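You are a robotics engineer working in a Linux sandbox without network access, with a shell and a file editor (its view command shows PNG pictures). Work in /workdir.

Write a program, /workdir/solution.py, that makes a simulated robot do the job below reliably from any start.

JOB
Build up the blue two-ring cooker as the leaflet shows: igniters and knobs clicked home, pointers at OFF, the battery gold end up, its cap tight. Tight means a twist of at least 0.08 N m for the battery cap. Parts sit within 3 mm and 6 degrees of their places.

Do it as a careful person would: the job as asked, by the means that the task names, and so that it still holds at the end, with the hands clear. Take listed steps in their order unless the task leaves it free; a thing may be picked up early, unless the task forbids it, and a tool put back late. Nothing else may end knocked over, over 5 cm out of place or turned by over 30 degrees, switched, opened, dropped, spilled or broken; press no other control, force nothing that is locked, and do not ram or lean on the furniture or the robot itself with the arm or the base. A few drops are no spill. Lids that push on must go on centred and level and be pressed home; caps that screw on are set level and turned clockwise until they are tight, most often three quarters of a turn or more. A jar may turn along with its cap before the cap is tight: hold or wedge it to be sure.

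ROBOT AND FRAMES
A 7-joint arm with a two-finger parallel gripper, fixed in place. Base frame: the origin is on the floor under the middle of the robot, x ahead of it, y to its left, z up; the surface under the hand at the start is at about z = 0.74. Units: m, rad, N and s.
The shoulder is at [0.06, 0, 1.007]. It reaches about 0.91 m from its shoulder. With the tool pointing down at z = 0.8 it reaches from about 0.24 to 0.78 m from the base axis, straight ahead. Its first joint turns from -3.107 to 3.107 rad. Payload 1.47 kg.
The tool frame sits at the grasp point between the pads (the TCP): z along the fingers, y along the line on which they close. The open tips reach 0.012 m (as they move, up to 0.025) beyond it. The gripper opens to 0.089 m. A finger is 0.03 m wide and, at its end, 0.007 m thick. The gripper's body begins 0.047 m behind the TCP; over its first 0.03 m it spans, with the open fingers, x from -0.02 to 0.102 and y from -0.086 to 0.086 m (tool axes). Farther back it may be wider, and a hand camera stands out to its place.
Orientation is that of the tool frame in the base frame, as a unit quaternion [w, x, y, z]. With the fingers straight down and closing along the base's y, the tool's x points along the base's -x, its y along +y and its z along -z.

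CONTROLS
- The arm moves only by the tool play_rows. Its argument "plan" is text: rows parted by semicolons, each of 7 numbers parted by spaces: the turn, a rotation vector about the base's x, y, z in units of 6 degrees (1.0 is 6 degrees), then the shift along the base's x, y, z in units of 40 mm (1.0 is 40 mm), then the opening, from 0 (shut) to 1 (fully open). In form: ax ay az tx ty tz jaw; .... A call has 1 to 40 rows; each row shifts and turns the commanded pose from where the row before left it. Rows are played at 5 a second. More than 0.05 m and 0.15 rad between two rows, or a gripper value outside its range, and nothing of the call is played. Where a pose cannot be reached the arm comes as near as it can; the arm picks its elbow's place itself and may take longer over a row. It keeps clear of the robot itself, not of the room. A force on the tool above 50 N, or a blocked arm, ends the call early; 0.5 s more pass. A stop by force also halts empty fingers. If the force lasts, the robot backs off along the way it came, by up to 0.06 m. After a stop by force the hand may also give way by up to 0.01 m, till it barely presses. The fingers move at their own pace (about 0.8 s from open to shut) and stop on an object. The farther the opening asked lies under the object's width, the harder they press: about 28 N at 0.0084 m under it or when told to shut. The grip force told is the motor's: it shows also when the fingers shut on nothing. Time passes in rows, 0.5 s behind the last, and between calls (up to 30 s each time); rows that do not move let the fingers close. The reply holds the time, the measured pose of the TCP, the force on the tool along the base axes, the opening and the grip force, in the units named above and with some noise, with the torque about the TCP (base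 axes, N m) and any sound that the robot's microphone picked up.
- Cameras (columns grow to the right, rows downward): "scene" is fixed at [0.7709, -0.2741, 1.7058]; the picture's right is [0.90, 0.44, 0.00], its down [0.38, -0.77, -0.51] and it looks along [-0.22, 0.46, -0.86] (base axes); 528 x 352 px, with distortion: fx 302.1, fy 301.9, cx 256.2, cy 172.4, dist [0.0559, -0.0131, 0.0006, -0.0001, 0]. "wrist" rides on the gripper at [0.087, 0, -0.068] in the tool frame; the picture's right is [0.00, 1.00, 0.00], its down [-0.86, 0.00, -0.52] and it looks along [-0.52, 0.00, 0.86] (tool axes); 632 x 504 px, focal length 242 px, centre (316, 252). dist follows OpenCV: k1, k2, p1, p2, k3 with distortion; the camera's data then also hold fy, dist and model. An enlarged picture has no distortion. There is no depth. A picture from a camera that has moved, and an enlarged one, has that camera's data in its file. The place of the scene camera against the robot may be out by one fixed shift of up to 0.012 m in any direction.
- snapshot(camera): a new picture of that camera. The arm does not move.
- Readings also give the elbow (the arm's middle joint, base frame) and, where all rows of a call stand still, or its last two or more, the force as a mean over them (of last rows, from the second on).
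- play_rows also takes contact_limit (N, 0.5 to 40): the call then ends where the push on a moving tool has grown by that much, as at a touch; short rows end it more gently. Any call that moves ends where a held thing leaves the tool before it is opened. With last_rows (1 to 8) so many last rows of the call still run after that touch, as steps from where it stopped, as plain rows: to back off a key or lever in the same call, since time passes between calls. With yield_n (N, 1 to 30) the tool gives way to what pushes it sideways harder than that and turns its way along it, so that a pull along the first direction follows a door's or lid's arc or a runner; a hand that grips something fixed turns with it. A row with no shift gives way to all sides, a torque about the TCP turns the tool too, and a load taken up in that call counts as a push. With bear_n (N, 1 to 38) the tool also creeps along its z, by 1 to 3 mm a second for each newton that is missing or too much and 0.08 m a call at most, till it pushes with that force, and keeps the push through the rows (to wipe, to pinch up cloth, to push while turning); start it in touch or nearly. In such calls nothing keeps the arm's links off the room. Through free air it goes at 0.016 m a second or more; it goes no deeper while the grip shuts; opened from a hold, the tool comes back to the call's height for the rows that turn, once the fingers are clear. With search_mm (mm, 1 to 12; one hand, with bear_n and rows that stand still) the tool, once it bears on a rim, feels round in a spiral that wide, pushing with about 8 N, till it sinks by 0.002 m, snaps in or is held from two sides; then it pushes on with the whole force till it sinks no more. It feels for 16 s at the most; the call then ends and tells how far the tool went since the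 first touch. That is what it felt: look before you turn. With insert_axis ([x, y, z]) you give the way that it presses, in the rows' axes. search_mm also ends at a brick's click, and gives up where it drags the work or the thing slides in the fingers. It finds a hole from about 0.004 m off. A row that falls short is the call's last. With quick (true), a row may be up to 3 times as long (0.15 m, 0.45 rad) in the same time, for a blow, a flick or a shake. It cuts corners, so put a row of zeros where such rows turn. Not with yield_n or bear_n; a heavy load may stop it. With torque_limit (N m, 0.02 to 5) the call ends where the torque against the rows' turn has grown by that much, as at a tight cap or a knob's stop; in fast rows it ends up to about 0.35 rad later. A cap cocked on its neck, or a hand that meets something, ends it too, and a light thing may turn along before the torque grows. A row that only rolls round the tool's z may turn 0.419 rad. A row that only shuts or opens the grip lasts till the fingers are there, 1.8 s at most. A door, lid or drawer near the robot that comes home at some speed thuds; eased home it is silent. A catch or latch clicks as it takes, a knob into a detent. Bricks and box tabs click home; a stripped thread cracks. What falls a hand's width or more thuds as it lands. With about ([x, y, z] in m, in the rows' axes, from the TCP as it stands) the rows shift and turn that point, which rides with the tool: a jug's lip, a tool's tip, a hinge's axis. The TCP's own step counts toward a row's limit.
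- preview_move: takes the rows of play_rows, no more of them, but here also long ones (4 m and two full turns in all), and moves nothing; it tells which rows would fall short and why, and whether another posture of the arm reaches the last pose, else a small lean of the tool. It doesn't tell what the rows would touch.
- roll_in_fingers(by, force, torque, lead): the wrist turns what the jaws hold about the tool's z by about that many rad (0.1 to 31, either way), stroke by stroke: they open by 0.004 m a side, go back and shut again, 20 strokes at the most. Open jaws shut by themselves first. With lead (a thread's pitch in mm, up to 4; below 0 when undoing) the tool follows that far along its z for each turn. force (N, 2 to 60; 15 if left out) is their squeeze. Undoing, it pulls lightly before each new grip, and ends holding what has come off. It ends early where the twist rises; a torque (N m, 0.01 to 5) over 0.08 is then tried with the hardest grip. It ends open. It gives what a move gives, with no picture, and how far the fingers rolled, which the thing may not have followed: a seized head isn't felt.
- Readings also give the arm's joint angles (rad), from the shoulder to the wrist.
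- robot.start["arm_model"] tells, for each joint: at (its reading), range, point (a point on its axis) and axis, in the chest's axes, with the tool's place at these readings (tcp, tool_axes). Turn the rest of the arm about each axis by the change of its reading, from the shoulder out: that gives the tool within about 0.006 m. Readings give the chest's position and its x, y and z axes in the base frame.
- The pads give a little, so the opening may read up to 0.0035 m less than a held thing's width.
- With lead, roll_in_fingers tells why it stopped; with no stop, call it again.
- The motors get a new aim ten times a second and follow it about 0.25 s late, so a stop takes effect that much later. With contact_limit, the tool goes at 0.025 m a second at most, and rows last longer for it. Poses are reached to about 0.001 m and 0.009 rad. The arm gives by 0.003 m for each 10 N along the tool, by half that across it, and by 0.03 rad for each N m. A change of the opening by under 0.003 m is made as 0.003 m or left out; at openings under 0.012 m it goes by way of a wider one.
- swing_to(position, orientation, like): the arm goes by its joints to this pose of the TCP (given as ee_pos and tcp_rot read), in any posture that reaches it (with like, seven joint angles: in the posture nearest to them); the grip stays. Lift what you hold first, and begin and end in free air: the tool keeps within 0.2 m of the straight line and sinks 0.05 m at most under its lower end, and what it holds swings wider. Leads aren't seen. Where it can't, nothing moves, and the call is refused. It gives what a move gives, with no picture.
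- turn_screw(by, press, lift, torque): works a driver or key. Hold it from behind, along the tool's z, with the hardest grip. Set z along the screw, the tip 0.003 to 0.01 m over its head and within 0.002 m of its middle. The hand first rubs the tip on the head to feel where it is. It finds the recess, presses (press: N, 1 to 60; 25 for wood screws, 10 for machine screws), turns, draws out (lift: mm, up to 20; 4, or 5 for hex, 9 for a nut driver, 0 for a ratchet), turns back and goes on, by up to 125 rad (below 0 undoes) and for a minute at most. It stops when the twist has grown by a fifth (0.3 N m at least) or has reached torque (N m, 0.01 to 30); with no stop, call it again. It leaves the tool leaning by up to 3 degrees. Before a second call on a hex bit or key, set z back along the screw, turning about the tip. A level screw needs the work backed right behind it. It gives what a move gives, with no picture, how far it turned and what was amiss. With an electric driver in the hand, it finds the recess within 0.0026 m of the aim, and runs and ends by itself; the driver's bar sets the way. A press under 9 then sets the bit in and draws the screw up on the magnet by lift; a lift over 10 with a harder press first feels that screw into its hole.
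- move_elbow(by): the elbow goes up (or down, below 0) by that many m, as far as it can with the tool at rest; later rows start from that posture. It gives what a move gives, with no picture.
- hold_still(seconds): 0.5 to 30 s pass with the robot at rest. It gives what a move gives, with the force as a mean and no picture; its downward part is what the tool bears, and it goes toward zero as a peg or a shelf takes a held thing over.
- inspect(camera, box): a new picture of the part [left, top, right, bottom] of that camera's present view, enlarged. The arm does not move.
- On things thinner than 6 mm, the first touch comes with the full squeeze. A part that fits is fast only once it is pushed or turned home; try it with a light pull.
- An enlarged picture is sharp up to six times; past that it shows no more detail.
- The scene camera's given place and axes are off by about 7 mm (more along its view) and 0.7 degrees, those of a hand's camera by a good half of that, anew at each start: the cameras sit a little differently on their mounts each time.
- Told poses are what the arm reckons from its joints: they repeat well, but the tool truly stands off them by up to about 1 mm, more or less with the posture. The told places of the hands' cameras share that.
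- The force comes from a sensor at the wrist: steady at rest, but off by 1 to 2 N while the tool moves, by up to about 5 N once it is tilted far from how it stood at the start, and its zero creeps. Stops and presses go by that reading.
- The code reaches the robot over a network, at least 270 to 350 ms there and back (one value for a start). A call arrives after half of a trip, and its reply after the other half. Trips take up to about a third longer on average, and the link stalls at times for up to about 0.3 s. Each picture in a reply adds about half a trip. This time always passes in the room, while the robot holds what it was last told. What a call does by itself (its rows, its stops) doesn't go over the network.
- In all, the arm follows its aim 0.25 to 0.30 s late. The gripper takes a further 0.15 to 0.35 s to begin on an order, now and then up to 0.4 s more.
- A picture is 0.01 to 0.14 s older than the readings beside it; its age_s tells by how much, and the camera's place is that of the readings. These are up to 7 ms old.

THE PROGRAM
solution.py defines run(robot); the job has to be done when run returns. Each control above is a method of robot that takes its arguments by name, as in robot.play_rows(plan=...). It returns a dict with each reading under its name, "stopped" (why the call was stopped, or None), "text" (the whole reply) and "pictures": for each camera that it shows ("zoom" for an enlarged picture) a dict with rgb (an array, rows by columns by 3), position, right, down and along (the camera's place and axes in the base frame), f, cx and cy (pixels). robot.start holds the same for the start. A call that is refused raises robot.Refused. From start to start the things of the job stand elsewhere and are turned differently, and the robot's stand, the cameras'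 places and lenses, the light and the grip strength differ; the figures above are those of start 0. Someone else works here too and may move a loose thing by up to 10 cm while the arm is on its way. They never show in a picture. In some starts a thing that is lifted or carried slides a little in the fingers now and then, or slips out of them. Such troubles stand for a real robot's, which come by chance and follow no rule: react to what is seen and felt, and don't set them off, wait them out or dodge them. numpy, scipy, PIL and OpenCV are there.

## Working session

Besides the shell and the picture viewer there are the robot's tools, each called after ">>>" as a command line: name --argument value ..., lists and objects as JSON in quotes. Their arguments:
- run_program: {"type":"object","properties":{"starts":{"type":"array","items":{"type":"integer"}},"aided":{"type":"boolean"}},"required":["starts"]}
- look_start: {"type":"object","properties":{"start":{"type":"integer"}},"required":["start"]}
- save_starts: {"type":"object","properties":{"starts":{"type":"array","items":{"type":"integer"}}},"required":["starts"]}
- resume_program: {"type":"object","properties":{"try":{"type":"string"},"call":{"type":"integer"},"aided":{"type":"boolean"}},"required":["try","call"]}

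Start 0 reads:
clock: 0.0
ee_pos: [0.3864, 0.0625, 1.0618]
tcp_rot: [0.0, 0.0, 1.0, 0.0]
ft_force: [0.0, 0.0, 0.0]
ft_torque: [0.0, 0.0, 0.0]
finger_gap: 0.0888
grasp_force: 0.0
joint angles: [1.363, -0.833, -0.778, 2.199, -0.545, 1.6, -2.382]
elbow: [0.0569, -0.195, 1.232]
chest position: [0.0001, -0.0, 1.0071]
chest axes: [[1.0, 0.0, 0.0], [0.0, 1.0, 0.0], [0.0, 0.0, 1.0]]
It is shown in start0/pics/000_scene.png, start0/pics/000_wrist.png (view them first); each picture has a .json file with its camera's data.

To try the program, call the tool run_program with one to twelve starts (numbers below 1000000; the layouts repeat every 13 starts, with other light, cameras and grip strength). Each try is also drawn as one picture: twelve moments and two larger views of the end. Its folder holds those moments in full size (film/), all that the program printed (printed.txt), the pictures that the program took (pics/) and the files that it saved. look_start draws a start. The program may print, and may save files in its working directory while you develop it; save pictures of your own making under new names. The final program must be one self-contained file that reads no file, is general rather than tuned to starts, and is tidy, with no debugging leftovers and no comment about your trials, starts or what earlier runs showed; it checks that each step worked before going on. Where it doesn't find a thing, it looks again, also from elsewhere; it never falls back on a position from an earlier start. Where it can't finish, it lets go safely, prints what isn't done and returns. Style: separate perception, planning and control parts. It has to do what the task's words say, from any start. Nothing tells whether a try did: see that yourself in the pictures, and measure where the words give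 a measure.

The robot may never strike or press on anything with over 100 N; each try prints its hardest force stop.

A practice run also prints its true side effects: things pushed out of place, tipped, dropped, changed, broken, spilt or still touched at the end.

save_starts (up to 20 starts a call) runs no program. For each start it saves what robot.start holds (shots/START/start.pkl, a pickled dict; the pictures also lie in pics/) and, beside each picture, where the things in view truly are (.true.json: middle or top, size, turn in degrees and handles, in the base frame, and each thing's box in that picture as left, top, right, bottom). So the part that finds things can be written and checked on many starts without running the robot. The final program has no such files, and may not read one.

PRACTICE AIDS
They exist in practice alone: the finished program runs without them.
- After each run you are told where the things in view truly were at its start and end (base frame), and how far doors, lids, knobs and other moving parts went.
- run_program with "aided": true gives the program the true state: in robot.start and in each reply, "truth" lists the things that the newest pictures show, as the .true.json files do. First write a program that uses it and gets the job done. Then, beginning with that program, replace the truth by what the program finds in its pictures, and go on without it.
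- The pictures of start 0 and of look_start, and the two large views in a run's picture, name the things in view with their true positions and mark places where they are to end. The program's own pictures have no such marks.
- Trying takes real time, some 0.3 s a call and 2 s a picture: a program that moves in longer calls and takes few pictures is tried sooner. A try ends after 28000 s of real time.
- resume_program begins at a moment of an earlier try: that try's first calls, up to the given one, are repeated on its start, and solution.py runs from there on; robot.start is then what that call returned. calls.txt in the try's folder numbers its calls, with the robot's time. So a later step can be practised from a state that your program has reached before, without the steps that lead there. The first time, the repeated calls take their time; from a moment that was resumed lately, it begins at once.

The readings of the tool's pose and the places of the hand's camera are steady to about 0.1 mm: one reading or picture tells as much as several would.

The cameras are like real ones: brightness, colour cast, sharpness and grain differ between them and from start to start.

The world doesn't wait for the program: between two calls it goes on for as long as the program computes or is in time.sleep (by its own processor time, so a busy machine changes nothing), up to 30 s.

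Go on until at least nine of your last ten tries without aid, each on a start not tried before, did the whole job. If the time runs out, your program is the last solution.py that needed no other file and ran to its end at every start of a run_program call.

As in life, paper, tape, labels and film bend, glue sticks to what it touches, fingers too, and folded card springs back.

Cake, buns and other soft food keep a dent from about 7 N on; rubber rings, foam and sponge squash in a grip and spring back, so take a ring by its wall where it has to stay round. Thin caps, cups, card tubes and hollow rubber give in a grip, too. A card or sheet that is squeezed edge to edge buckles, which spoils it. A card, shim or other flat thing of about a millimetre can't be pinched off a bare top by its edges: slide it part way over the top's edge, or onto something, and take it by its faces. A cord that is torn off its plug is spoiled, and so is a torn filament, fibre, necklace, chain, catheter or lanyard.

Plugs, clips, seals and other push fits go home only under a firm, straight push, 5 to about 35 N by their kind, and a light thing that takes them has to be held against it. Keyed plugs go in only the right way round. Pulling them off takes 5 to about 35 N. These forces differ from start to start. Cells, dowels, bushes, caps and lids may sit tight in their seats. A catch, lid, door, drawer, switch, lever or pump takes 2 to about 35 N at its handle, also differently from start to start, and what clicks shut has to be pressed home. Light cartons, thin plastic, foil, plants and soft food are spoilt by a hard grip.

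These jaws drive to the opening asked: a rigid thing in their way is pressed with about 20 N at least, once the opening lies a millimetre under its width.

```bash
cd /workdir; ls -laR . | head -50; cat start0/pics/*.json; nproc; python3 -c "import sys, numpy, scipy, cv2, PIL; print(sys.version, numpy.__version__, scipy.__version__, cv2.__version__, PIL.__version__)"
```

```text
.:
total 16
drwxr-xr-x  4 agent agent 4096 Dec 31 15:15 .
drwxr-xr-x 22 root  root  4096 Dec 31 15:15 ..
drwxr-xr-x  2 agent agent 4096 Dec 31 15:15 pics
drwxr-xr-x  3 agent agent 4096 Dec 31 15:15 start0

./pics:
total 8
drwxr-xr-x 2 agent agent 4096 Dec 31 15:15 .
drwxr-xr-x 4 agent agent 4096 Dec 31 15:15 ..

./start0:
total 12
drwxr-xr-x 3 agent agent 4096 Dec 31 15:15 .
drwxr-xr-x 4 agent agent 4096 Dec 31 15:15 ..
drwxr-xr-x 2 agent agent 4096 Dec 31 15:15 pics

./start0/pics:
total 716
drwxr-xr-x 2 agent agent   4096 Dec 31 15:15 .
drwxr-xr-x 3 agent agent   4096 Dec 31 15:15 ..
-rw-r--r-- 1 agent agent    277 Jan  1  1970 000_scene.json
-rw-r--r-- 1 agent agent 300525 Jan  1  1970 000_scene.png
-rw-r--r-- 1 agent agent    194 Jan  1  1970 000_wrist.json
-rw-r--r-- 1 agent agent 412798 Jan  1  1970 000_wrist.png
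{"position": [0.7709, -0.2741, 1.7058], "right": [0.8994, 0.4371, 0.0], "down": [0.3754, -0.7725, -0.5122], "along": [-0.2239, 0.4607, -0.8589], "f": 302.1, "cx": 256.2, "cy": 172.4, "fy": 301.9, "dist": [0.0559, -0.0131, 0.0006, -0.0001, 0], "model": "radial", "age_s": 0.016}{"position": [0.2998, 0.0629, 1.1298], "right": [-0.0008, 1.0, 0.0007], "down": [0.8564, 0.0003, 0.5163], "along": [0.5163, 0.001, -0.8564], "f": 242.5, "cx": 316.0, "cy": 252.0, "age_s": 0.022}2
3.13.15 (main, Aug  5 2026, 12:25:43) [GCC 15.3.0] 2.3.5 1.16.1 4.12.0 12.3.0
```

View /workdir/start0/pics/000_scene.png

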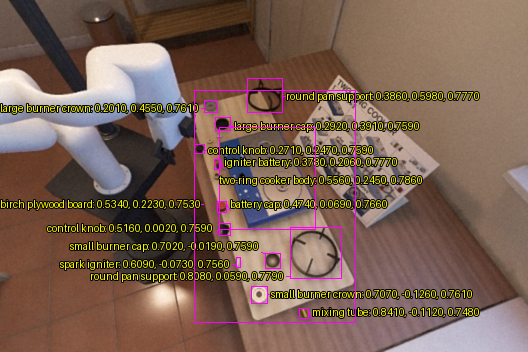

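View /workdir/start0/pics/000_wrist.png

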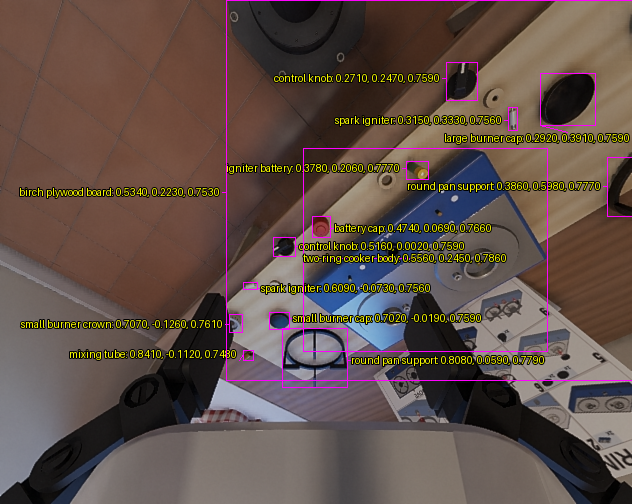

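>>> save_starts --starts '[0,1,2,3,4,5,6,7,8,9,10,11,12]'

```text
shots/0: start.pkl, pics/000_scene.true.json, pics/000_wrist.true.json
shots/1: start.pkl, pics/000_scene.true.json, pics/000_wrist.true.json
shots/2: start.pkl, pics/000_scene.true.json, pics/000_wrist.true.json
shots/3: start.pkl, pics/000_scene.true.json, pics/000_wrist.true.json
shots/4: start.pkl, pics/000_scene.true.json, pics/000_wrist.true.json
shots/5: start.pkl, pics/000_scene.true.json, pics/000_wrist.true.json
shots/6: start.pkl, pics/000_scene.true.json, pics/000_wrist.true.json
shots/7: start.pkl, pics/000_scene.true.json, pics/000_wrist.true.json
shots/8: start.pkl, pics/000_scene.true.json, pics/000_wrist.true.json
shots/9: start.pkl, pics/000_scene.true.json, pics/000_wrist.true.json
shots/10: start.pkl, pics/000_scene.true.json, pics/000_wrist.true.json
shots/11: start.pkl, pics/000_scene.true.json, pics/000_wrist.true.json
shots/12: start.pkl, pics/000_scene.true.json, pics/000_wrist.true.json
```

```bash
cd /workdir; ls -R shots/0; cat shots/0/pics/000_scene.true.json; echo; python3 -c "
import pickle
d=pickle.load(open('shots/0/start.pkl','rb'))
for k,v in d.items():
    if k=='pictures':
        for c,p in v.items():
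            print(c,{a:(b.shape if hasattr(b,'shape') else b) for a,b in p.items()})
    else: print(k,repr(v))
"
```

```text
shots/0:
pics
start.pkl

shots/0/pics:
000_scene.json
000_scene.png
000_scene.true.json
000_wrist.json
000_wrist.png
000_wrist.true.json
{"time_s": 0.0, "things": [{"name": "large burner crown", "centre": [0.201, 0.455, 0.761], "size": [0.058, 0.058, 0.018], "yaw": 47.0, "tilt": 0, "foot_top_z": [0.752, 0.77], "box": [204, 100, 217, 112]}, {"name": "large burner cap", "centre": [0.292, 0.391, 0.759], "size": [0.058, 0.058, 0.014], "yaw": -45.0, "tilt": 0, "foot_top_z": [0.752, 0.766], "box": [215, 117, 230, 130]}, {"name": "round pan support", "centre": [0.386, 0.598, 0.777], "size": [0.146, 0.146, 0.055], "yaw": -90.0, "tilt": 8, "foot_top_z": [0.736, 0.819], "box": [247, 78, 282, 112]}, {"name": "mixing tube", "centre": [0.841, -0.112, 0.748], "size": [0.016, 0.016, 0.022], "yaw": -134.0, "tilt": 90, "foot_top_z": [0.736, 0.759], "box": [299, 308, 308, 318]}, {"name": "small burner crown", "centre": [0.707, -0.126, 0.761], "size": [0.044, 0.044, 0.018], "yaw": 22.0, "tilt": 0, "foot_top_z": [0.752, 0.77], "box": [251, 286, 267, 303]}, {"name": "small burner cap", "centre": [0.702, -0.019, 0.759], "size": [0.044, 0.044, 0.014], "yaw": -45.0, "tilt": 0, "foot_top_z": [0.752, 0.766], "box": [265, 253, 280, 268]}, {"name": "round pan support", "centre": [0.808, 0.059, 0.779], "size": [0.146, 0.146, 0.055], "yaw": -45.0, "tilt": 0, "foot_top_z": [0.752, 0.807], "box": [290, 227, 341, 278]}, {"name": "igniter battery", "centre": [0.378, 0.206, 0.777], "size": [0.014, 0.014, 0.05], "yaw": -119.0, "tilt": 0, "foot_top_z": [0.752, 0.802], "box": [214, 159, 220, 169]}, {"name": "spark igniter", "centre": [0.315, 0.333, 0.756], "size": [0.009, 0.009, 0.026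], "yaw": 117.0, "tilt": 90, "foot_top_z": [0.751, 0.762]}, {"name": "control knob", "centre": [0.271, 0.247, 0.759], "size": [0.034, 0.034, 0.022], "yaw": 100.0, "tilt": 41, "foot_top_z": [0.735, 0.783], "box": [194, 144, 204, 153]}, {"name": "spark igniter", "centre": [0.609, -0.073, 0.756], "size": [0.009, 0.009, 0.026], "yaw": 20.0, "tilt": 90, "foot_top_z": [0.751, 0.762], "box": [236, 257, 240, 267]}, {"name": "control knob", "centre": [0.516, 0.002, 0.759], "size": [0.034, 0.034, 0.022], "yaw": -151.0, "tilt": 41, "foot_top_z": [0.738, 0.781], "box": [219, 223, 230, 235]}, {"name": "battery cap", "centre": [0.474, 0.069, 0.766], "size": [0.03, 0.03, 0.027], "yaw": -90.0, "tilt": 0, "foot_top_z": [0.752, 0.779], "box": [217, 201, 226, 212]}, {"name": "two-ring cooker body", "centre": [0.556, 0.245, 0.786], "size": [0.344, 0.248, 0.069], "yaw": -45.0, "tilt": 0, "foot_top_z": [0.752, 0.821], "box": [219, 127, 315, 229]}, {"name": "birch plywood board", "centre": [0.534, 0.223, 0.753], "size": [0.86, 0.32, 0.026], "yaw": -45.0, "tilt": 0, "foot_top_z": [0.74, 0.766], "box": [194, 90, 355, 322]}]}
stopped None
text 'clock: 0.0\nee_pos: [0.3864, 0.0625, 1.0618]\ntcp_rot: [0.0, 0.0, 1.0, 0.0]\nft_force: [0.0, 0.0, 0.0]\nft_torque: [0.0, 0.0, 0.0]\nfinger_gap: 0.0888\ngrasp_force: 0.0\njoint angles: [1.363, -0.833, -0.778, 2.199, -0.545, 1.6, -2.382]\nelbow: [0.0569, -0.195, 1.232]\nchest position: [0.0001, -0.0, 1.0071]\nchest axes: [[1.0, 0.0, 0.0], [0.0, 1.0, 0.0], [0.0, 0.0, 1.0]]'
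clock 0.0
ee_pos [0.3864, 0.0625, 1.0618]
tcp_rot [0.0, 0.0, 1.0, 0.0]
ft_force [0.0, 0.0, 0.0]
ft_torque [0.0, 0.0, 0.0]
finger_gap 0.0888
grasp_force 0.0
joint angles [1.363, -0.833, -0.778, 2.199, -0.545, 1.6, -2.382]
elbow [0.0569, -0.195, 1.232]
chest position [0.0001, -0.0, 1.0071]
chest axes [[1.0, 0.0, 0.0], [0.0, 1.0, 0.0], [0.0, 0.0, 1.0]]
scene {'position': (3,), 'right': (3,), 'down': (3,), 'along': (3,), 'f': 302.1, 'cx': 256.2, 'cy': 172.4, 'fy': 301.9, 'dist': (5,), 'model': 'radial', 'age_s': 0.016, 'rgb': (352, 528, 3)}
wrist {'position': (3,), 'right': (3,), 'down': (3,), 'along': (3,), 'f': 242.5, 'cx': 316.0, 'cy': 252.0, 'age_s': 0.022, 'rgb': (504, 632, 3)}
arm_model {'at': [1.36275, -0.83182, -0.77824, 2.19911, -0.54542, 1.60082, -2.38307], 'range': [[-3.05433, 3.05433], [-2.02458, 2.05949], [-3.05433, 3.05433], [-0.05236, 3.15905], [-3.05433, 3.05433], [-1.65806, 3.10669], [-3.05433, 3.05433]], 'point': [[0.06, 0.0, 0.0], [0.06, 0.0, 0.0], [0.0153, -0.2119, 0.1974], [0.0565, -0.1949, 0.225], [0.3313, 0.01, 0.3015], [0.3313, 0.01, 0.3015], [0.3864, 0.0623, 0.2044]], 'axis': [[0.0, 0.0, 1.0], [-0.9784, 0.2065, 0.0], [-0.1526, -0.7232, 0.6736], [-0.5992, 0.6097, 0.5189], [0.7256, 0.6875, 0.03], [-0.6878, 0.7259, 0.0004], [-0.0004, 0.0003, -1.0]], 'slides': [False, False, False, False, False, False, False], 'tcp': [0.3864, 0.0624, 0.0547], 'tool_axes': [[-1.0, 0.0, 0.0004], [0.0, 1.0, 0.0003], [-0.0004, 0.0003, -1.0]]}
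```

```bash
cd /workdir; python3 -c "
import json
for s in range(13):
    print('---',s)
    th={}
    for c in ['scene','wrist']:
        d=json.load(open(f'shots/{s}/pics/000_{c}.true.json'))
        for t in d['things']:
            th[(t['name'],tuple(t['centre']))]=t
    for k,t in sorted(th.items()):
        print({a:b for a,b in t.items() if a!='box'})
" | cut -c1-220 | sed "s/'//g" | head -230
python3 -c "
import pickle,numpy as np,cv2
ims=[];ws=[]
for s in range(13):
    d=pickle.load(open(f'/workdir/shots/{s}/start.pkl','rb'))
    ims.append(d['pictures']['scene']['rgb']);ws.append(d['pictures']['wrist']['rgb'])
    print(s,d['ee_pos'],d['tcp_rot'],d['chest position'],d['pictures']['scene']['position'],d['pictures']['scene']['rgb'].shape,d['pictures']['wrist']['f'],d['pictures']['wrist']['rgb'].shape)
"
```

```text
--- 0
{name: battery cap, centre: [0.474, 0.069, 0.766], size: [0.03, 0.03, 0.027], yaw: -90.0, tilt: 0, foot_top_z: [0.752, 0.779]}
{name: birch plywood board, centre: [0.534, 0.223, 0.753], size: [0.86, 0.32, 0.026], yaw: -45.0, tilt: 0, foot_top_z: [0.74, 0.766]}
{name: control knob, centre: [0.271, 0.247, 0.759], size: [0.034, 0.034, 0.022], yaw: 100.0, tilt: 41, foot_top_z: [0.735, 0.783]}
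{name: control knob, centre: [0.516, 0.002, 0.759], size: [0.034, 0.034, 0.022], yaw: -151.0, tilt: 41, foot_top_z: [0.738, 0.781]}
{name: igniter battery, centre: [0.378, 0.206, 0.777], size: [0.014, 0.014, 0.05], yaw: -119.0, tilt: 0, foot_top_z: [0.752, 0.802]}
{name: large burner cap, centre: [0.292, 0.391, 0.759], size: [0.058, 0.058, 0.014], yaw: -45.0, tilt: 0, foot_top_z: [0.752, 0.766]}
{name: large burner crown, centre: [0.201, 0.455, 0.761], size: [0.058, 0.058, 0.018], yaw: 47.0, tilt: 0, foot_top_z: [0.752, 0.77]}
{name: mixing tube, centre: [0.841, -0.112, 0.748], size: [0.016, 0.016, 0.022], yaw: -134.0, tilt: 90, foot_top_z: [0.736, 0.759]}
{name: round pan support, centre: [0.386, 0.598, 0.777], size: [0.146, 0.146, 0.055], yaw: -90.0, tilt: 8, foot_top_z: [0.736, 0.819]}
{name: round pan support, centre: [0.808, 0.059, 0.779], size: [0.146, 0.146, 0.055], yaw: -45.0, tilt: 0, foot_top_z: [0.752, 0.807]}
{name: small burner cap, centre: [0.702, -0.019, 0.759], size: [0.044, 0.044, 0.014], yaw: -45.0, tilt: 0, foot_top_z: [0.752, 0.766]}
{name: small burner crown, centre: [0.707, -0.126, 0.761], size: [0.044, 0.044, 0.018], yaw: 22.0, tilt: 0, foot_top_z: [0.752, 0.77]}
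{name: spark igniter, centre: [0.315, 0.333, 0.756], size: [0.009, 0.009, 0.026], yaw: 117.0, tilt: 90, foot_top_z: [0.751, 0.762]}
{name: spark igniter, centre: [0.609, -0.073, 0.756], size: [0.009, 0.009, 0.026], yaw: 20.0, tilt: 90, foot_top_z: [0.751, 0.762]}
{name: two-ring cooker body, centre: [0.556, 0.245, 0.786], size: [0.344, 0.248, 0.069], yaw: -45.0, tilt: 0, foot_top_z: [0.752, 0.821]}
--- 1
{name: battery cap, centre: [0.41, 0.069, 0.754], size: [0.03, 0.03, 0.027], yaw: 145.0, tilt: 90, foot_top_z: [0.733, 0.775]}
{name: birch plywood board, centre: [0.499, 0.258, 0.753], size: [0.86, 0.32, 0.026], yaw: -45.0, tilt: 0, foot_top_z: [0.74, 0.766]}
{name: control knob, centre: [0.256, 0.281, 0.763], size: [0.034, 0.034, 0.022], yaw: -3.0, tilt: 0, foot_top_z: [0.752, 0.774]}
{name: control knob, centre: [0.47, 0.047, 0.759], size: [0.034, 0.034, 0.022], yaw: 147.0, tilt: 36, foot_top_z: [0.738, 0.78]}
{name: igniter battery, centre: [0.342, 0.24, 0.777], size: [0.014, 0.014, 0.05], yaw: -2.0, tilt: 0, foot_top_z: [0.752, 0.802]}
{name: large burner cap, centre: [0.257, 0.426, 0.759], size: [0.058, 0.058, 0.014], yaw: -45.0, tilt: 0, foot_top_z: [0.752, 0.766]}
{name: large burner crown, centre: [0.146, 0.447, 0.761], size: [0.058, 0.058, 0.018], yaw: -64.0, tilt: 0, foot_top_z: [0.752, 0.77]}
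{name: mixing tube, centre: [0.419, 0.469, 0.763], size: [0.016, 0.016, 0.022], yaw: 104.0, tilt: 0, foot_top_z: [0.752, 0.774]}
{name: mixing tube, centre: [0.701, -0.105, 0.763], size: [0.016, 0.016, 0.022], yaw: 59.0, tilt: 0, foot_top_z: [0.752, 0.774]}
{name: round pan support, centre: [0.273, 0.625, 0.778], size: [0.146, 0.146, 0.055], yaw: -108.0, tilt: 9, foot_top_z: [0.735, 0.821]}
{name: round pan support, centre: [0.837, 0.132, 0.779], size: [0.146, 0.146, 0.055], yaw: -96.0, tilt: 0, foot_top_z: [0.752, 0.807]}
{name: small burner cap, centre: [0.61, 0.031, 0.759], size: [0.044, 0.044, 0.014], yaw: -9.0, tilt: 0, foot_top_z: [0.752, 0.766]}
{name: small burner crown, centre: [0.663, -0.149, 0.755], size: [0.044, 0.044, 0.018], yaw: 36.0, tilt: 35, foot_top_z: [0.734, 0.776]}
{name: spark igniter, centre: [0.233, 0.362, 0.756], size: [0.009, 0.009, 0.026], yaw: 2.0, tilt: 90, foot_top_z: [0.751, 0.762]}
{name: spark igniter, centre: [0.518, 0.001, 0.744], size: [0.009, 0.009, 0.026], yaw: -35.0, tilt: 90, foot_top_z: [0.74, 0.749]}
{name: two-ring cooker body, centre: [0.52, 0.28, 0.786], size: [0.344, 0.248, 0.069], yaw: -45.0, tilt: 0, foot_top_z: [0.752, 0.821]}
--- 2
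{name: battery cap, centre: [0.462, 0.189, 0.766], size: [0.03, 0.03, 0.027], yaw: 56.0, tilt: 0, foot_top_z: [0.752, 0.779]}
{name: control knob, centre: [0.33, 0.286, 0.763], size: [0.034, 0.034, 0.022], yaw: -153.0, tilt: 0, foot_top_z: [0.752, 0.774]}
{name: control knob, centre: [0.513, 0.074, 0.758], size: [0.034, 0.034, 0.022], yaw: -30.0, tilt: 34, foot_top_z: [0.737, 0.78]}
{name: igniter battery, centre: [0.429, 0.231, 0.777], size: [0.014, 0.014, 0.05], yaw: 47.0, tilt: 0, foot_top_z: [0.752, 0.802]}
{name: large burner cap, centre: [0.292, 0.462, 0.759], size: [0.058, 0.058, 0.014], yaw: -45.0, tilt: 0, foot_top_z: [0.752, 0.766]}
{name: large burner crown, centre: [0.15, 0.534, 0.757], size: [0.058, 0.058, 0.018], yaw: 10.0, tilt: 24, foot_top_z: [0.732, 0.782]}
{name: mixing tube, centre: [0.211, 0.443, 0.763], size: [0.016, 0.016, 0.022], yaw: -145.0, tilt: 0, foot_top_z: [0.752, 0.774]}
{name: mixing tube, centre: [0.725, -0.081, 0.763], size: [0.016, 0.016, 0.022], yaw: 124.0, tilt: 0, foot_top_z: [0.752, 0.774]}
{name: round pan support, centre: [0.387, 0.63, 0.779], size: [0.146, 0.146, 0.055], yaw: -90.0, tilt: 0, foot_top_z: [0.752, 0.807]}
{name: round pan support, centre: [0.844, 0.124, 0.779], size: [0.146, 0.146, 0.055], yaw: -137.0, tilt: 0, foot_top_z: [0.752, 0.807]}
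{name: small burner cap, centre: [0.679, 0.013, 0.759], size: [0.044, 0.044, 0.014], yaw: 78.0, tilt: 0, foot_top_z: [0.752, 0.766]}
{name: small burner crown, centre: [0.744, 0.055, 0.761], size: [0.044, 0.044, 0.018], yaw: -18.0, tilt: 0, foot_top_z: [0.752, 0.77]}
{name: spark igniter, centre: [0.267, 0.318, 0.744], size: [0.009, 0.009, 0.026], yaw: -102.0, tilt: 90, foot_top_z: [0.739, 0.75]}
{name: spark igniter, centre: [0.571, 0.013, 0.744], size: [0.009, 0.009, 0.026], yaw: -78.0, tilt: 90, foot_top_z: [0.74, 0.749]}
--- 3
{name: battery cap, centre: [0.419, 0.082, 0.766], size: [0.03, 0.03, 0.027], yaw: 112.0, tilt: 0, foot_top_z: [0.752, 0.779]}
{name: birch plywood board, centre: [0.499, 0.187, 0.753], size: [0.86, 0.32, 0.026], yaw: -45.0, tilt: 0, foot_top_z: [0.74, 0.766]}
{name: control knob, centre: [0.306, 0.14, 0.759], size: [0.034, 0.034, 0.022], yaw: -117.0, tilt: 37, foot_top_z: [0.737, 0.78]}
{name: control knob, centre: [0.465, -0.004, 0.763], size: [0.034, 0.034, 0.022], yaw: -130.0, tilt: 0, foot_top_z: [0.752, 0.774]}
{name: igniter battery, centre: [0.392, 0.121, 0.777], size: [0.014, 0.014, 0.05], yaw: 76.0, tilt: 0, foot_top_z: [0.752, 0.802]}
{name: large burner cap, centre: [0.272, 0.343, 0.759], size: [0.058, 0.058, 0.014], yaw: -45.0, tilt: 0, foot_top_z: [0.752, 0.766]}
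{name: large burner crown, centre: [0.369, 0.399, 0.761], size: [0.058, 0.058, 0.018], yaw: -28.0, tilt: 0, foot_top_z: [0.752, 0.77]}
{name: mixing tube, centre: [0.095, 0.421, 0.748], size: [0.016, 0.016, 0.022], yaw: -133.0, tilt: 90, foot_top_z: [0.736, 0.759]}
{name: mixing tube, centre: [0.772, -0.182, 0.748], size: [0.016, 0.016, 0.022], yaw: -135.0, tilt: 90, foot_top_z: [0.738, 0.758]}
{name: round pan support, centre: [0.289, 0.553, 0.778], size: [0.146, 0.146, 0.055], yaw: 1.0, tilt: 8, foot_top_z: [0.738, 0.818]}
{name: round pan support, centre: [0.813, 0.007, 0.779], size: [0.146, 0.146, 0.055], yaw: 120.0, tilt: 0, foot_top_z: [0.752, 0.807]}
{name: small burner cap, centre: [0.629, -0.023, 0.759], size: [0.044, 0.044, 0.014], yaw: -24.0, tilt: 0, foot_top_z: [0.752, 0.766]}
{name: small burner crown, centre: [0.595, -0.134, 0.761], size: [0.044, 0.044, 0.018], yaw: -109.0, tilt: 0, foot_top_z: [0.752, 0.77]}
{name: spark igniter, centre: [0.217, 0.224, 0.744], size: [0.009, 0.009, 0.026], yaw: 149.0, tilt: 90, foot_top_z: [0.74, 0.749]}
{name: spark igniter, centre: [0.546, -0.034, 0.756], size: [0.009, 0.009, 0.026], yaw: 122.0, tilt: 90, foot_top_z: [0.751, 0.762]}
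{name: two-ring cooker body, centre: [0.52, 0.209, 0.786], size: [0.344, 0.248, 0.069], yaw: -45.0, tilt: 0, foot_top_z: [0.752, 0.821]}
--- 4
{name: battery cap, centre: [0.468, 0.178, 0.766], size: [0.03, 0.03, 0.027], yaw: -64.0, tilt: 0, foot_top_z: [0.752, 0.779]}
{name: birch plywood board, centre: [0.499, 0.329, 0.753], size: [0.86, 0.32, 0.026], yaw: -45.0, tilt: 0, foot_top_z: [0.74, 0.766]}
{name: control knob, centre: [0.301, 0.336, 0.763], size: [0.034, 0.034, 0.022], yaw: -70.0, tilt: 0, foot_top_z: [0.752, 0.774]}
{name: control knob, centre: [0.506, 0.113, 0.763], size: [0.034, 0.034, 0.022], yaw: -150.0, tilt: 0, foot_top_z: [0.752, 0.774]}
{name: igniter battery, centre: [0.361, 0.276, 0.777], size: [0.014, 0.014, 0.05], yaw: -45.0, tilt: 0, foot_top_z: [0.752, 0.802]}
{name: large burner cap, centre: [0.281, 0.458, 0.759], size: [0.058, 0.058, 0.014], yaw: 138.0, tilt: 0, foot_top_z: [0.752, 0.766]}
{name: large burner crown, centre: [0.124, 0.484, 0.761], size: [0.058, 0.058, 0.018], yaw: 40.0, tilt: 0, foot_top_z: [0.752, 0.77]}
{name: mixing tube, centre: [0.314, 0.539, 0.763], size: [0.016, 0.016, 0.022], yaw: 40.0, tilt: 0, foot_top_z: [0.752, 0.774]}
{name: mixing tube, centre: [0.784, 0.037, 0.763], size: [0.016, 0.016, 0.022], yaw: -34.0, tilt: 0, foot_top_z: [0.752, 0.774]}
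{name: round pan support, centre: [0.197, 0.646, 0.779], size: [0.146, 0.146, 0.055], yaw: 167.0, tilt: 9, foot_top_z: [0.736, 0.822]}
{name: round pan support, centre: [0.808, 0.188, 0.779], size: [0.146, 0.146, 0.055], yaw: -146.0, tilt: 0, foot_top_z: [0.752, 0.807]}
{name: small burner cap, centre: [0.634, 0.098, 0.759], size: [0.044, 0.044, 0.014], yaw: -70.0, tilt: 0, foot_top_z: [0.752, 0.766]}
{name: small burner crown, centre: [0.643, -0.01, 0.761], size: [0.044, 0.044, 0.018], yaw: 12.0, tilt: 0, foot_top_z: [0.752, 0.77]}
{name: spark igniter, centre: [0.273, 0.386, 0.756], size: [0.009, 0.009, 0.026], yaw: -8.0, tilt: 90, foot_top_z: [0.751, 0.762]}
{name: spark igniter, centre: [0.572, 0.13, 0.756], size: [0.009, 0.009, 0.026], yaw: 116.0, tilt: 90, foot_top_z: [0.751, 0.762]}
{name: two-ring cooker body, centre: [0.52, 0.351, 0.786], size: [0.344, 0.248, 0.069], yaw: -45.0, tilt: 0, foot_top_z: [0.752, 0.821]}
--- 5
{name: battery cap, centre: [0.371, 0.183, 0.754], size: [0.03, 0.03, 0.027], yaw: 123.0, tilt: 90, foot_top_z: [0.736, 0.772]}
{name: birch plywood board, centre: [0.499, 0.329, 0.753], size: [0.86, 0.32, 0.026], yaw: -45.0, tilt: 0, foot_top_z: [0.74, 0.766]}
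{name: control knob, centre: [0.271, 0.357, 0.763], size: [0.034, 0.034, 0.022], yaw: 101.0, tilt: 0, foot_top_z: [0.752, 0.774]}
{name: control knob, centre: [0.452, 0.132, 0.758], size: [0.034, 0.034, 0.022], yaw: -119.0, tilt: 30, foot_top_z: [0.738, 0.778]}
{name: igniter battery, centre: [0.321, 0.237, 0.747], size: [0.014, 0.014, 0.05], yaw: 137.0, tilt: 90, foot_top_z: [0.739, 0.755]}
{name: large burner cap, centre: [0.274, 0.485, 0.759], size: [0.058, 0.058, 0.014], yaw: -57.0, tilt: 0, foot_top_z: [0.752, 0.766]}
{name: large burner crown, centre: [0.115, 0.523, 0.761], size: [0.058, 0.058, 0.018], yaw: 17.0, tilt: 0, foot_top_z: [0.752, 0.77]}
{name: mixing tube, centre: [0.178, 0.578, 0.763], size: [0.016, 0.016, 0.022], yaw: 25.0, tilt: 0, foot_top_z: [0.752, 0.774]}
{name: mixing tube, centre: [0.419, 0.246, 0.763], size: [0.016, 0.016, 0.022], yaw: -139.0, tilt: 0, foot_top_z: [0.752, 0.774]}
{name: round pan support, centre: [0.328, 0.677, 0.779], size: [0.146, 0.146, 0.055], yaw: -104.0, tilt: 0, foot_top_z: [0.752, 0.807]}
{name: round pan support, centre: [0.849, 0.159, 0.779], size: [0.146, 0.146, 0.055], yaw: -3.0, tilt: 0, foot_top_z: [0.752, 0.807]}
{name: small burner cap, centre: [0.7, 0.075, 0.759], size: [0.044, 0.044, 0.014], yaw: 12.0, tilt: 0, foot_top_z: [0.752, 0.766]}
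{name: small burner crown, centre: [0.751, -0.018, 0.761], size: [0.044, 0.044, 0.018], yaw: 138.0, tilt: 0, foot_top_z: [0.752, 0.77]}
{name: spark igniter, centre: [0.294, 0.419, 0.756], size: [0.009, 0.009, 0.026], yaw: 15.0, tilt: 90, foot_top_z: [0.751, 0.762]}
{name: spark igniter, centre: [0.55, 0.032, 0.744], size: [0.009, 0.009, 0.026], yaw: 152.0, tilt: 90, foot_top_z: [0.739, 0.75]}
{name: two-ring cooker body, centre: [0.52, 0.351, 0.786], size: [0.344, 0.248, 0.069], yaw: -45.0, tilt: 0, foot_top_z: [0.752, 0.821]}
--- 6
{name: battery cap, centre: [0.3, -0.13, 0.766], size: [0.03, 0.03, 0.027], yaw: -90.0, tilt: 0, foot_top_z: [0.752, 0.779]}
{name: control knob, centre: [0.3, -0.215, 0.763], size: [0.034, 0.034, 0.022], yaw: -65.0, tilt: 0, foot_top_z: [0.752, 0.774]}
{name: control knob, centre: [0.304, 0.048, 0.763], size: [0.034, 0.034, 0.022], yaw: 31.0, tilt: 0, foot_top_z: [0.752, 0.774]}
{name: igniter battery, centre: [0.244, -0.01, 0.747], size: [0.014, 0.014, 0.05], yaw: -89.0, tilt: 90, foot_top_z: [0.739, 0.755]}
{name: large burner cap, centre: [0.383, 0.22, 0.759], size: [0.058, 0.058, 0.014], yaw: -90.0, tilt: 0, foot_top_z: [0.752, 0.766]}
{name: large burner crown, centre: [0.343, 0.332, 0.761], size: [0.058, 0.058, 0.018], yaw: 6.0, tilt: 0, foot_top_z: [0.752, 0.77]}
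{name: mixing tube, centre: [0.266, 0.126, 0.751], size: [0.016, 0.016, 0.022], yaw: -92.0, tilt: 0, foot_top_z: [0.74, 0.762]}
{name: mixing tube, centre: [0.309, -0.432, 0.763], size: [0.016, 0.016, 0.022], yaw: -113.0, tilt: 0, foot_top_z: [0.752, 0.774]}
{name: round pan support, centre: [0.517, 0.262, 0.779], size: [0.146, 0.146, 0.055], yaw: 77.0, tilt: 0, foot_top_z: [0.752, 0.807]}
{name: round pan support, centre: [0.548, -0.43, 0.779], size: [0.146, 0.146, 0.055], yaw: 72.0, tilt: 0, foot_top_z: [0.752, 0.807]}
{name: small burner cap, centre: [0.417, -0.349, 0.759], size: [0.044, 0.044, 0.014], yaw: -94.0, tilt: 0, foot_top_z: [0.752, 0.766]}
{name: small burner crown, centre: [0.304, -0.511, 0.755], size: [0.044, 0.044, 0.018], yaw: -72.0, tilt: 36, foot_top_z: [0.732, 0.778]}
{name: spark igniter, centre: [0.319, 0.202, 0.756], size: [0.009, 0.009, 0.026], yaw: 77.0, tilt: 90, foot_top_z: [0.751, 0.762]}
{name: spark igniter, centre: [0.351, -0.334, 0.756], size: [0.009, 0.009, 0.026], yaw: -28.0, tilt: 90, foot_top_z: [0.751, 0.762]}
--- 7
{name: battery cap, centre: [0.534, 0.071, 0.766], size: [0.03, 0.03, 0.027], yaw: 31.0, tilt: 0, foot_top_z: [0.752, 0.779]}
{name: control knob, centre: [0.388, 0.317, 0.763], size: [0.034, 0.034, 0.022], yaw: 127.0, tilt: 0, foot_top_z: [0.752, 0.774]}
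{name: control knob, centre: [0.588, 0.016, 0.763], size: [0.034, 0.034, 0.022], yaw: 105.0, tilt: 0, foot_top_z: [0.752, 0.774]}
{name: igniter battery, centre: [0.425, 0.217, 0.777], size: [0.014, 0.014, 0.05], yaw: 40.0, tilt: 0, foot_top_z: [0.752, 0.802]}
{name: large burner cap, centre: [0.363, 0.391, 0.759], size: [0.058, 0.058, 0.014], yaw: -45.0, tilt: 0, foot_top_z: [0.752, 0.766]}
{name: large burner crown, centre: [0.236, 0.375, 0.761], size: [0.058, 0.058, 0.018], yaw: 34.0, tilt: 0, foot_top_z: [0.752, 0.77]}
{name: mixing tube, centre: [0.397, 0.443, 0.763], size: [0.016, 0.016, 0.022], yaw: 134.0, tilt: 0, foot_top_z: [0.752, 0.774]}
{name: mixing tube, centre: [0.557, 0.106, 0.763], size: [0.016, 0.016, 0.022], yaw: -135.0, tilt: 0, foot_top_z: [0.752, 0.774]}
{name: round pan support, centre: [0.316, 0.557, 0.778], size: [0.146, 0.146, 0.055], yaw: -1.0, tilt: 9, foot_top_z: [0.735, 0.821]}
{name: round pan support, centre: [0.942, -0.018, 0.779], size: [0.146, 0.146, 0.055], yaw: 113.0, tilt: 0, foot_top_z: [0.752, 0.807]}
{name: small burner cap, centre: [0.752, 0.02, 0.759], size: [0.044, 0.044, 0.014], yaw: 93.0, tilt: 0, foot_top_z: [0.752, 0.766]}
{name: small burner crown, centre: [0.818, -0.165, 0.761], size: [0.044, 0.044, 0.018], yaw: -145.0, tilt: 0, foot_top_z: [0.752, 0.77]}
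{name: spark igniter, centre: [0.335, 0.325, 0.756], size: [0.009, 0.009, 0.026], yaw: 79.0, tilt: 90, foot_top_z: [0.751, 0.762]}
{name: spark igniter, centre: [0.621, -0.046, 0.744], size: [0.009, 0.009, 0.026], yaw: 51.0, tilt: 90, foot_top_z: [0.739, 0.75]}
--- 8
{name: battery cap, centre: [0.445, 0.031, 0.766], size: [0.03, 0.03, 0.027], yaw: 131.0, tilt: 0, foot_top_z: [0.752, 0.779]}
{name: control knob, centre: [0.244, 0.235, 0.763], size: [0.034, 0.034, 0.022], yaw: -27.0, tilt: 0, foot_top_z: [0.752, 0.774]}
{name: control knob, centre: [0.474, -0.029, 0.758], size: [0.034, 0.034, 0.022], yaw: 68.0, tilt: 34, foot_top_z: [0.737, 0.78]}
{name: igniter battery, centre: [0.343, 0.146, 0.777], size: [0.014, 0.014, 0.05], yaw: -49.0, tilt: 0, foot_top_z: [0.752, 0.802]}
{name: large burner cap, centre: [0.221, 0.391, 0.759], size: [0.058, 0.058, 0.014], yaw: -45.0, tilt: 0, foot_top_z: [0.752, 0.766]}
{name: large burner crown, centre: [0.088, 0.445, 0.761], size: [0.058, 0.058, 0.018], yaw: -79.0, tilt: 0, foot_top_z: [0.752, 0.77]}
{name: mixing tube, centre: [0.258, 0.17, 0.748], size: [0.016, 0.016, 0.022], yaw: -45.0, tilt: 90, foot_top_z: [0.736, 0.759]}
{name: mixing tube, centre: [0.62, 0.098, 0.763], size: [0.016, 0.016, 0.022], yaw: 155.0, tilt: 0, foot_top_z: [0.752, 0.774]}
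{name: round pan support, centre: [0.264, 0.548, 0.779], size: [0.146, 0.146, 0.055], yaw: 137.0, tilt: 0, foot_top_z: [0.752, 0.807]}
{name: round pan support, centre: [0.804, -0.016, 0.779], size: [0.146, 0.146, 0.055], yaw: -58.0, tilt: 0, foot_top_z: [0.752, 0.807]}
{name: small burner cap, centre: [0.617, 0.011, 0.759], size: [0.044, 0.044, 0.014], yaw: 58.0, tilt: 0, foot_top_z: [0.752, 0.766]}
{name: small burner crown, centre: [0.615, -0.134, 0.761], size: [0.044, 0.044, 0.018], yaw: -29.0, tilt: 0, foot_top_z: [0.752, 0.77]}
{name: spark igniter, centre: [0.168, 0.242, 0.745], size: [0.009, 0.009, 0.026], yaw: -121.0, tilt: 90, foot_top_z: [0.739, 0.75]}
{name: spark igniter, centre: [0.556, -0.007, 0.756], size: [0.009, 0.009, 0.026], yaw: 84.0, tilt: 90, foot_top_z: [0.751, 0.762]}
--- 9
{name: battery cap, centre: [0.445, 0.12, 0.766], size: [0.03, 0.03, 0.027], yaw: -45.0, tilt: 0, foot_top_z: [0.752, 0.779]}
{name: birch plywood board, centre: [0.499, 0.258, 0.753], size: [0.86, 0.32, 0.026], yaw: -45.0, tilt: 0, foot_top_z: [0.74, 0.766]}
{name: control knob, centre: [0.333, 0.24, 0.763], size: [0.034, 0.034, 0.022], yaw: 114.0, tilt: 0, foot_top_z: [0.752, 0.774]}
{name: control knob, centre: [0.518, 0.056, 0.763], size: [0.034, 0.034, 0.022], yaw: -57.0, tilt: 0, foot_top_z: [0.752, 0.774]}
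{name: igniter battery, centre: [0.361, 0.205, 0.777], size: [0.014, 0.014, 0.05], yaw: -45.0, tilt: 0, foot_top_z: [0.752, 0.802]}
{name: large burner cap, centre: [0.288, 0.398, 0.759], size: [0.058, 0.058, 0.014], yaw: 21.0, tilt: 0, foot_top_z: [0.752, 0.766]}
{name: large burner crown, centre: [0.238, 0.489, 0.761], size: [0.058, 0.058, 0.018], yaw: 47.0, tilt: 0, foot_top_z: [0.752, 0.77]}
{name: mixing tube, centre: [0.168, 0.404, 0.763], size: [0.016, 0.016, 0.022], yaw: -126.0, tilt: 0, foot_top_z: [0.752, 0.774]}
{name: mixing tube, centre: [0.578, -0.074, 0.748], size: [0.016, 0.016, 0.022], yaw: 132.0, tilt: 90, foot_top_z: [0.737, 0.759]}
{name: round pan support, centre: [0.34, 0.629, 0.777], size: [0.146, 0.146, 0.055], yaw: -9.0, tilt: 8, foot_top_z: [0.738, 0.817]}
{name: round pan support, centre: [0.723, 0.109, 0.779], size: [0.146, 0.146, 0.055], yaw: 44.0, tilt: 0, foot_top_z: [0.752, 0.807]}
{name: small burner cap, centre: [0.617, 0.024, 0.759], size: [0.044, 0.044, 0.014], yaw: -63.0, tilt: 0, foot_top_z: [0.752, 0.766]}
{name: small burner crown, centre: [0.652, -0.112, 0.761], size: [0.044, 0.044, 0.018], yaw: -72.0, tilt: 0, foot_top_z: [0.752, 0.77]}
{name: spark igniter, centre: [0.242, 0.268, 0.744], size: [0.009, 0.009, 0.026], yaw: -139.0, tilt: 90, foot_top_z: [0.738, 0.751]}
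{name: spark igniter, centre: [0.552, 0.017, 0.756], size: [0.009, 0.009, 0.026], yaw: 139.0, tilt: 90, foot_top_z: [0.752, 0.761]}
{name: two-ring cooker body, centre: [0.52, 0.28, 0.786], size: [0.344, 0.248, 0.069], yaw: -45.0, tilt: 0, foot_top_z: [0.752, 0.821]}
--- 10
{name: battery cap, centre: [0.283, -0.211, 0.766], size: [0.03, 0.03, 0.027], yaw: 103.0, tilt: 0, foot_top_z: [0.752, 0.779]}
{name: birch plywood board, centre: [0.435, -0.17, 0.753], size: [0.86, 0.32, 0.026], yaw: -90.0, tilt: 0, foot_top_z: [0.74, 0.766]}
{name: control knob, centre: [0.261, -0.307, 0.757], size: [0.034, 0.034, 0.022], yaw: 91.0, tilt: 26, foot_top_z: [0.74, 0.775]}
{name: control knob, centre: [0.3, -0.025, 0.763], size: [0.034, 0.034, 0.022], yaw: -115.0, tilt: 0, foot_top_z: [0.752, 0.774]}
{name: igniter battery, centre: [0.318, -0.081, 0.777], size: [0.014, 0.014, 0.05], yaw: -81.0, tilt: 0, foot_top_z: [0.752, 0.802]}
{name: large burner cap, centre: [0.383, 0.083, 0.759], size: [0.058, 0.058, 0.014], yaw: 102.0, tilt: 0, foot_top_z: [0.752, 0.766]}
{name: large burner crown, centre: [0.334, 0.215, 0.761], size: [0.058, 0.058, 0.018], yaw: 111.0, tilt: 0, foot_top_z: [0.752, 0.77]}
{name: mixing tube, centre: [0.263, 0.205, 0.751], size: [0.016, 0.016, 0.022], yaw: -129.0, tilt: 0, foot_top_z: [0.74, 0.762]}
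{name: mixing tube, centre: [0.286, -0.393, 0.763], size: [0.016, 0.016, 0.022], yaw: 139.0, tilt: 0, foot_top_z: [0.752, 0.774]}
{name: round pan support, centre: [0.51, -0.451, 0.779], size: [0.146, 0.146, 0.055], yaw: 65.0, tilt: 0, foot_top_z: [0.752, 0.807]}
{name: round pan support, centre: [0.521, 0.138, 0.779], size: [0.146, 0.146, 0.055], yaw: 86.0, tilt: 0, foot_top_z: [0.752, 0.807]}
{name: small burner cap, centre: [0.342, -0.502, 0.759], size: [0.044, 0.044, 0.014], yaw: -91.0, tilt: 0, foot_top_z: [0.752, 0.766]}
{name: small burner crown, centre: [0.488, -0.611, 0.755], size: [0.044, 0.044, 0.018], yaw: -74.0, tilt: 35, foot_top_z: [0.732, 0.778]}
{name: spark igniter, centre: [0.253, -0.454, 0.745], size: [0.009, 0.009, 0.026], yaw: 11.0, tilt: 90, foot_top_z: [0.739, 0.75]}
{name: spark igniter, centre: [0.28, 0.022, 0.756], size: [0.009, 0.009, 0.026], yaw: 78.0, tilt: 90, foot_top_z: [0.751, 0.762]}
{name: two-ring cooker body, centre: [0.466, -0.17, 0.786], size: [0.344, 0.248, 0.069], yaw: -90.0, tilt: 0, foot_top_z: [0.752, 0.821]}
--- 11
{name: battery cap, centre: [0.35, -0.23, 0.766], size: [0.03, 0.03, 0.027], yaw: -90.0, tilt: 0, foot_top_z: [0.752, 0.779]}
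{name: control knob, centre: [0.334, -0.001, 0.763], size: [0.034, 0.034, 0.022], yaw: 109.0, tilt: 0, foot_top_z: [0.752, 0.774]}
{name: control knob, centre: [0.339, -0.363, 0.763], size: [0.034, 0.034, 0.022], yaw: -93.0, tilt: 0, foot_top_z: [0.752, 0.774]}
{name: igniter battery, centre: [0.333, -0.152, 0.777], size: [0.014, 0.014, 0.05], yaw: -144.0, tilt: 0, foot_top_z: [0.752, 0.802]}
{name: large burner cap, centre: [0.433, 0.12, 0.759], size: [0.058, 0.058, 0.014], yaw: -90.0, tilt: 0, foot_top_z: [0.752, 0.766]}
{name: large burner crown, centre: [0.312, 0.222, 0.756], size: [0.058, 0.058, 0.018], yaw: 84.0, tilt: 23, foot_top_z: [0.735, 0.777]}
{name: mixing tube, centre: [0.491, -0.508, 0.763], size: [0.016, 0.016, 0.022], yaw: -35.0, tilt: 0, foot_top_z: [0.752, 0.774]}
{name: mixing tube, centre: [0.552, 0.065, 0.763], size: [0.016, 0.016, 0.022], yaw: -61.0, tilt: 0, foot_top_z: [0.752, 0.774]}
{name: round pan support, centre: [0.6, 0.198, 0.779], size: [0.146, 0.146, 0.055], yaw: 146.0, tilt: 0, foot_top_z: [0.752, 0.807]}
{name: round pan support, centre: [0.637, -0.544, 0.777], size: [0.146, 0.146, 0.055], yaw: 24.0, tilt: 8, foot_top_z: [0.736, 0.819]}
{name: small burner cap, centre: [0.429, -0.505, 0.759], size: [0.044, 0.044, 0.014], yaw: 40.0, tilt: 0, foot_top_z: [0.752, 0.766]}
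{name: small burner crown, centre: [0.492, -0.611, 0.755], size: [0.044, 0.044, 0.018], yaw: 141.0, tilt: 36, foot_top_z: [0.729, 0.78]}
{name: spark igniter, centre: [0.376, 0.032, 0.756], size: [0.009, 0.009, 0.026], yaw: 37.0, tilt: 90, foot_top_z: [0.751, 0.762]}
{name: spark igniter, centre: [0.397, -0.417, 0.756], size: [0.009, 0.009, 0.026], yaw: -83.0, tilt: 90, foot_top_z: [0.751, 0.762]}
{name: two-ring cooker body, centre: [0.516, -0.17, 0.786], size: [0.344, 0.248, 0.069], yaw: -90.0, tilt: 0, foot_top_z: [0.752, 0.821]}
--- 12
{name: battery cap, centre: [0.537, 0.099, 0.766], size: [0.03, 0.03, 0.027], yaw: 12.0, tilt: 0, foot_top_z: [0.752, 0.779]}
{name: birch plywood board, centre: [0.569, 0.258, 0.753], size: [0.86, 0.32, 0.026], yaw: -45.0, tilt: 0, foot_top_z: [0.74, 0.766]}
{name: control knob, centre: [0.338, 0.284, 0.763], size: [0.034, 0.034, 0.022], yaw: 30.0, tilt: 0, foot_top_z: [0.752, 0.774]}
{name: control knob, centre: [0.585, 0.002, 0.758], size: [0.034, 0.034, 0.022], yaw: 70.0, tilt: 33, foot_top_z: [0.737, 0.779]}
{name: igniter battery, centre: [0.395, 0.218, 0.777], size: [0.014, 0.014, 0.05], yaw: 179.0, tilt: 0, foot_top_z: [0.752, 0.802]}
{name: large burner cap, centre: [0.327, 0.426, 0.759], size: [0.058, 0.058, 0.014], yaw: -45.0, tilt: 0, foot_top_z: [0.752, 0.766]}
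{name: large burner crown, centre: [0.246, 0.383, 0.761], size: [0.058, 0.058, 0.018], yaw: -71.0, tilt: 0, foot_top_z: [0.752, 0.77]}
{name: mixing tube, centre: [0.387, 0.362, 0.763], size: [0.016, 0.016, 0.022], yaw: 24.0, tilt: 0, foot_top_z: [0.752, 0.774]}
{name: mixing tube, centre: [0.598, 0.056, 0.763], size: [0.016, 0.016, 0.022], yaw: 142.0, tilt: 0, foot_top_z: [0.752, 0.774]}
{name: round pan support, centre: [0.4, 0.585, 0.779], size: [0.146, 0.146, 0.055], yaw: 62.0, tilt: 0, foot_top_z: [0.752, 0.807]}
{name: round pan support, centre: [0.899, 0.1, 0.779], size: [0.146, 0.146, 0.055], yaw: -95.0, tilt: 0, foot_top_z: [0.752, 0.807]}
{name: small burner cap, centre: [0.736, -0.033, 0.759], size: [0.044, 0.044, 0.014], yaw: -33.0, tilt: 0, foot_top_z: [0.752, 0.766]}
{name: small burner crown, centre: [0.81, -0.076, 0.761], size: [0.044, 0.044, 0.018], yaw: 45.0, tilt: 0, foot_top_z: [0.752, 0.77]}
{name: spark igniter, centre: [0.307, 0.342, 0.756], size: [0.009, 0.009, 0.026], yaw: -21.0, tilt: 90, foot_top_z: [0.751, 0.762]}
{name: spark igniter, centre: [0.632, -0.06, 0.744], size: [0.009, 0.009, 0.026], yaw: -56.0, tilt: 90, foot_top_z: [0.738, 0.751]}
{name: two-ring cooker body, centre: [0.591, 0.28, 0.786], size: [0.344, 0.248, 0.069], yaw: -45.0, tilt: 0, foot_top_z: [0.752, 0.821]}
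0 [0.3864, 0.0625, 1.0618] [0.0, 0.0, 1.0, 0.0] [0.0001, -0.0, 1.0071] [ 0.7709 -0.2741  1.7058] (352, 528, 3) 242.5 (504, 632, 3)
1 [0.4694, 0.214, 1.1033] [0.0, 0.0, 1.0, 0.0] [0.0001, -0.0, 1.0069] [ 0.5119 -0.5001  1.616 ] (352, 528, 3) 242.5 (504, 632, 3)
2 [0.4485, -0.0887, 1.1101] [0.0, 0.0, 1.0, 0.0] [-0.0001, 0.0001, 1.007] [-0.6563  0.563   1.5886] (352, 528, 3) 242.5 (504, 632, 3)
3 [0.4038, 0.2999, 1.0617] [0.0, 0.0, 1.0, 0.0] [-0.0002, 0.0001, 1.007] [ 0.4705 -0.6461  1.5419] (352, 528, 3) 242.5 (504, 632, 3)
4 [0.2043, 0.3219, 1.0332] [0.0, 0.0, 1.0, 0.001] [-0.0, -0.0001, 1.0069] [ 0.5004 -0.4351  1.5604] (352, 528, 3) 242.5 (504, 632, 3)
5 [0.3834, 0.0798, 1.0883] [0.0, 0.0, 1.0, 0.0] [-0.0, 0.0, 1.0069] [ 1.1169 -0.9687  1.9234] (352, 528, 3) 242.5 (504, 632, 3)
6 [0.347, 0.3063, 1.1143] [0.001, -0.001, 1.0, 0.001] [0.0001, -0.0001, 1.007] [-0.1156  0.5846  1.5009] (352, 528, 3) 242.5 (504, 632, 3)
7 [0.41, -0.0937, 1.0456] [0.0, 0.0, 1.0, 0.0] [0.0, -0.0001, 1.007] [ 0.3553 -0.0619  1.906 ] (352, 528, 3) 242.5 (504, 632, 3)
8 [0.4672, -0.1358, 1.0628] [0.0, 0.0, 1.0, 0.0] [0.0, -0.0001, 1.0071] [-0.214   0.7478  1.404 ] (352, 528, 3) 242.5 (504, 632, 3)
9 [0.4709, -0.0399, 1.014] [0.0, 0.0, 1.0, 0.001] [0.0001, 0.0001, 1.007] [-0.0879  0.5005  1.6374] (352, 528, 3) 242.5 (504, 632, 3)
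10 [0.4712, 0.0163, 1.0321] [0.001, -0.001, 1.0, -0.001] [0.0001, 0.0, 1.0071] [ 0.0164 -0.821   1.569 ] (352, 528, 3) 242.5 (504, 632, 3)
11 [0.2344, -0.3011, 1.1052] [0.0, 0.0, 1.0, 0.0] [-0.0, 0.0, 1.0071] [0.2673 0.6701 1.4666] (352, 528, 3) 242.5 (504, 632, 3)
12 [0.4447, 0.1274, 1.021] [0.0, -0.001, 1.0, 0.0] [0.0002, -0.0, 1.007] [-0.2883  0.5052  1.4113] (352, 528, 3) 242.5 (504, 632, 3)
```

```bash
cd /workdir; mkdir -p dev; python3 -c "
import pickle,numpy as np,cv2
ims=[];ws=[]
for s in range(13):
    d=pickle.load(open(f'/workdir/shots/{s}/start.pkl','rb'))
    ims.append(d['pictures']['scene']['rgb']);ws.append(d['pictures']['wrist']['rgb'])
def grid(l,c):
    while len(l)%c: l.append(np.zeros_like(l[0]))
    return np.vstack([np.hstack(l[i:i+c]) for i in range(0,len(l),c)])
cv2.imwrite('dev/scenes.png',grid(ims[:12],3)[...,::-1])
cv2.imwrite('dev/wrists.png',grid(ws[:6],3)[...,::-1])
cv2.imwrite('dev/wrists2.png',grid(ws[6:12],3)[...,::-1])
"
```

```text
(no output)
```

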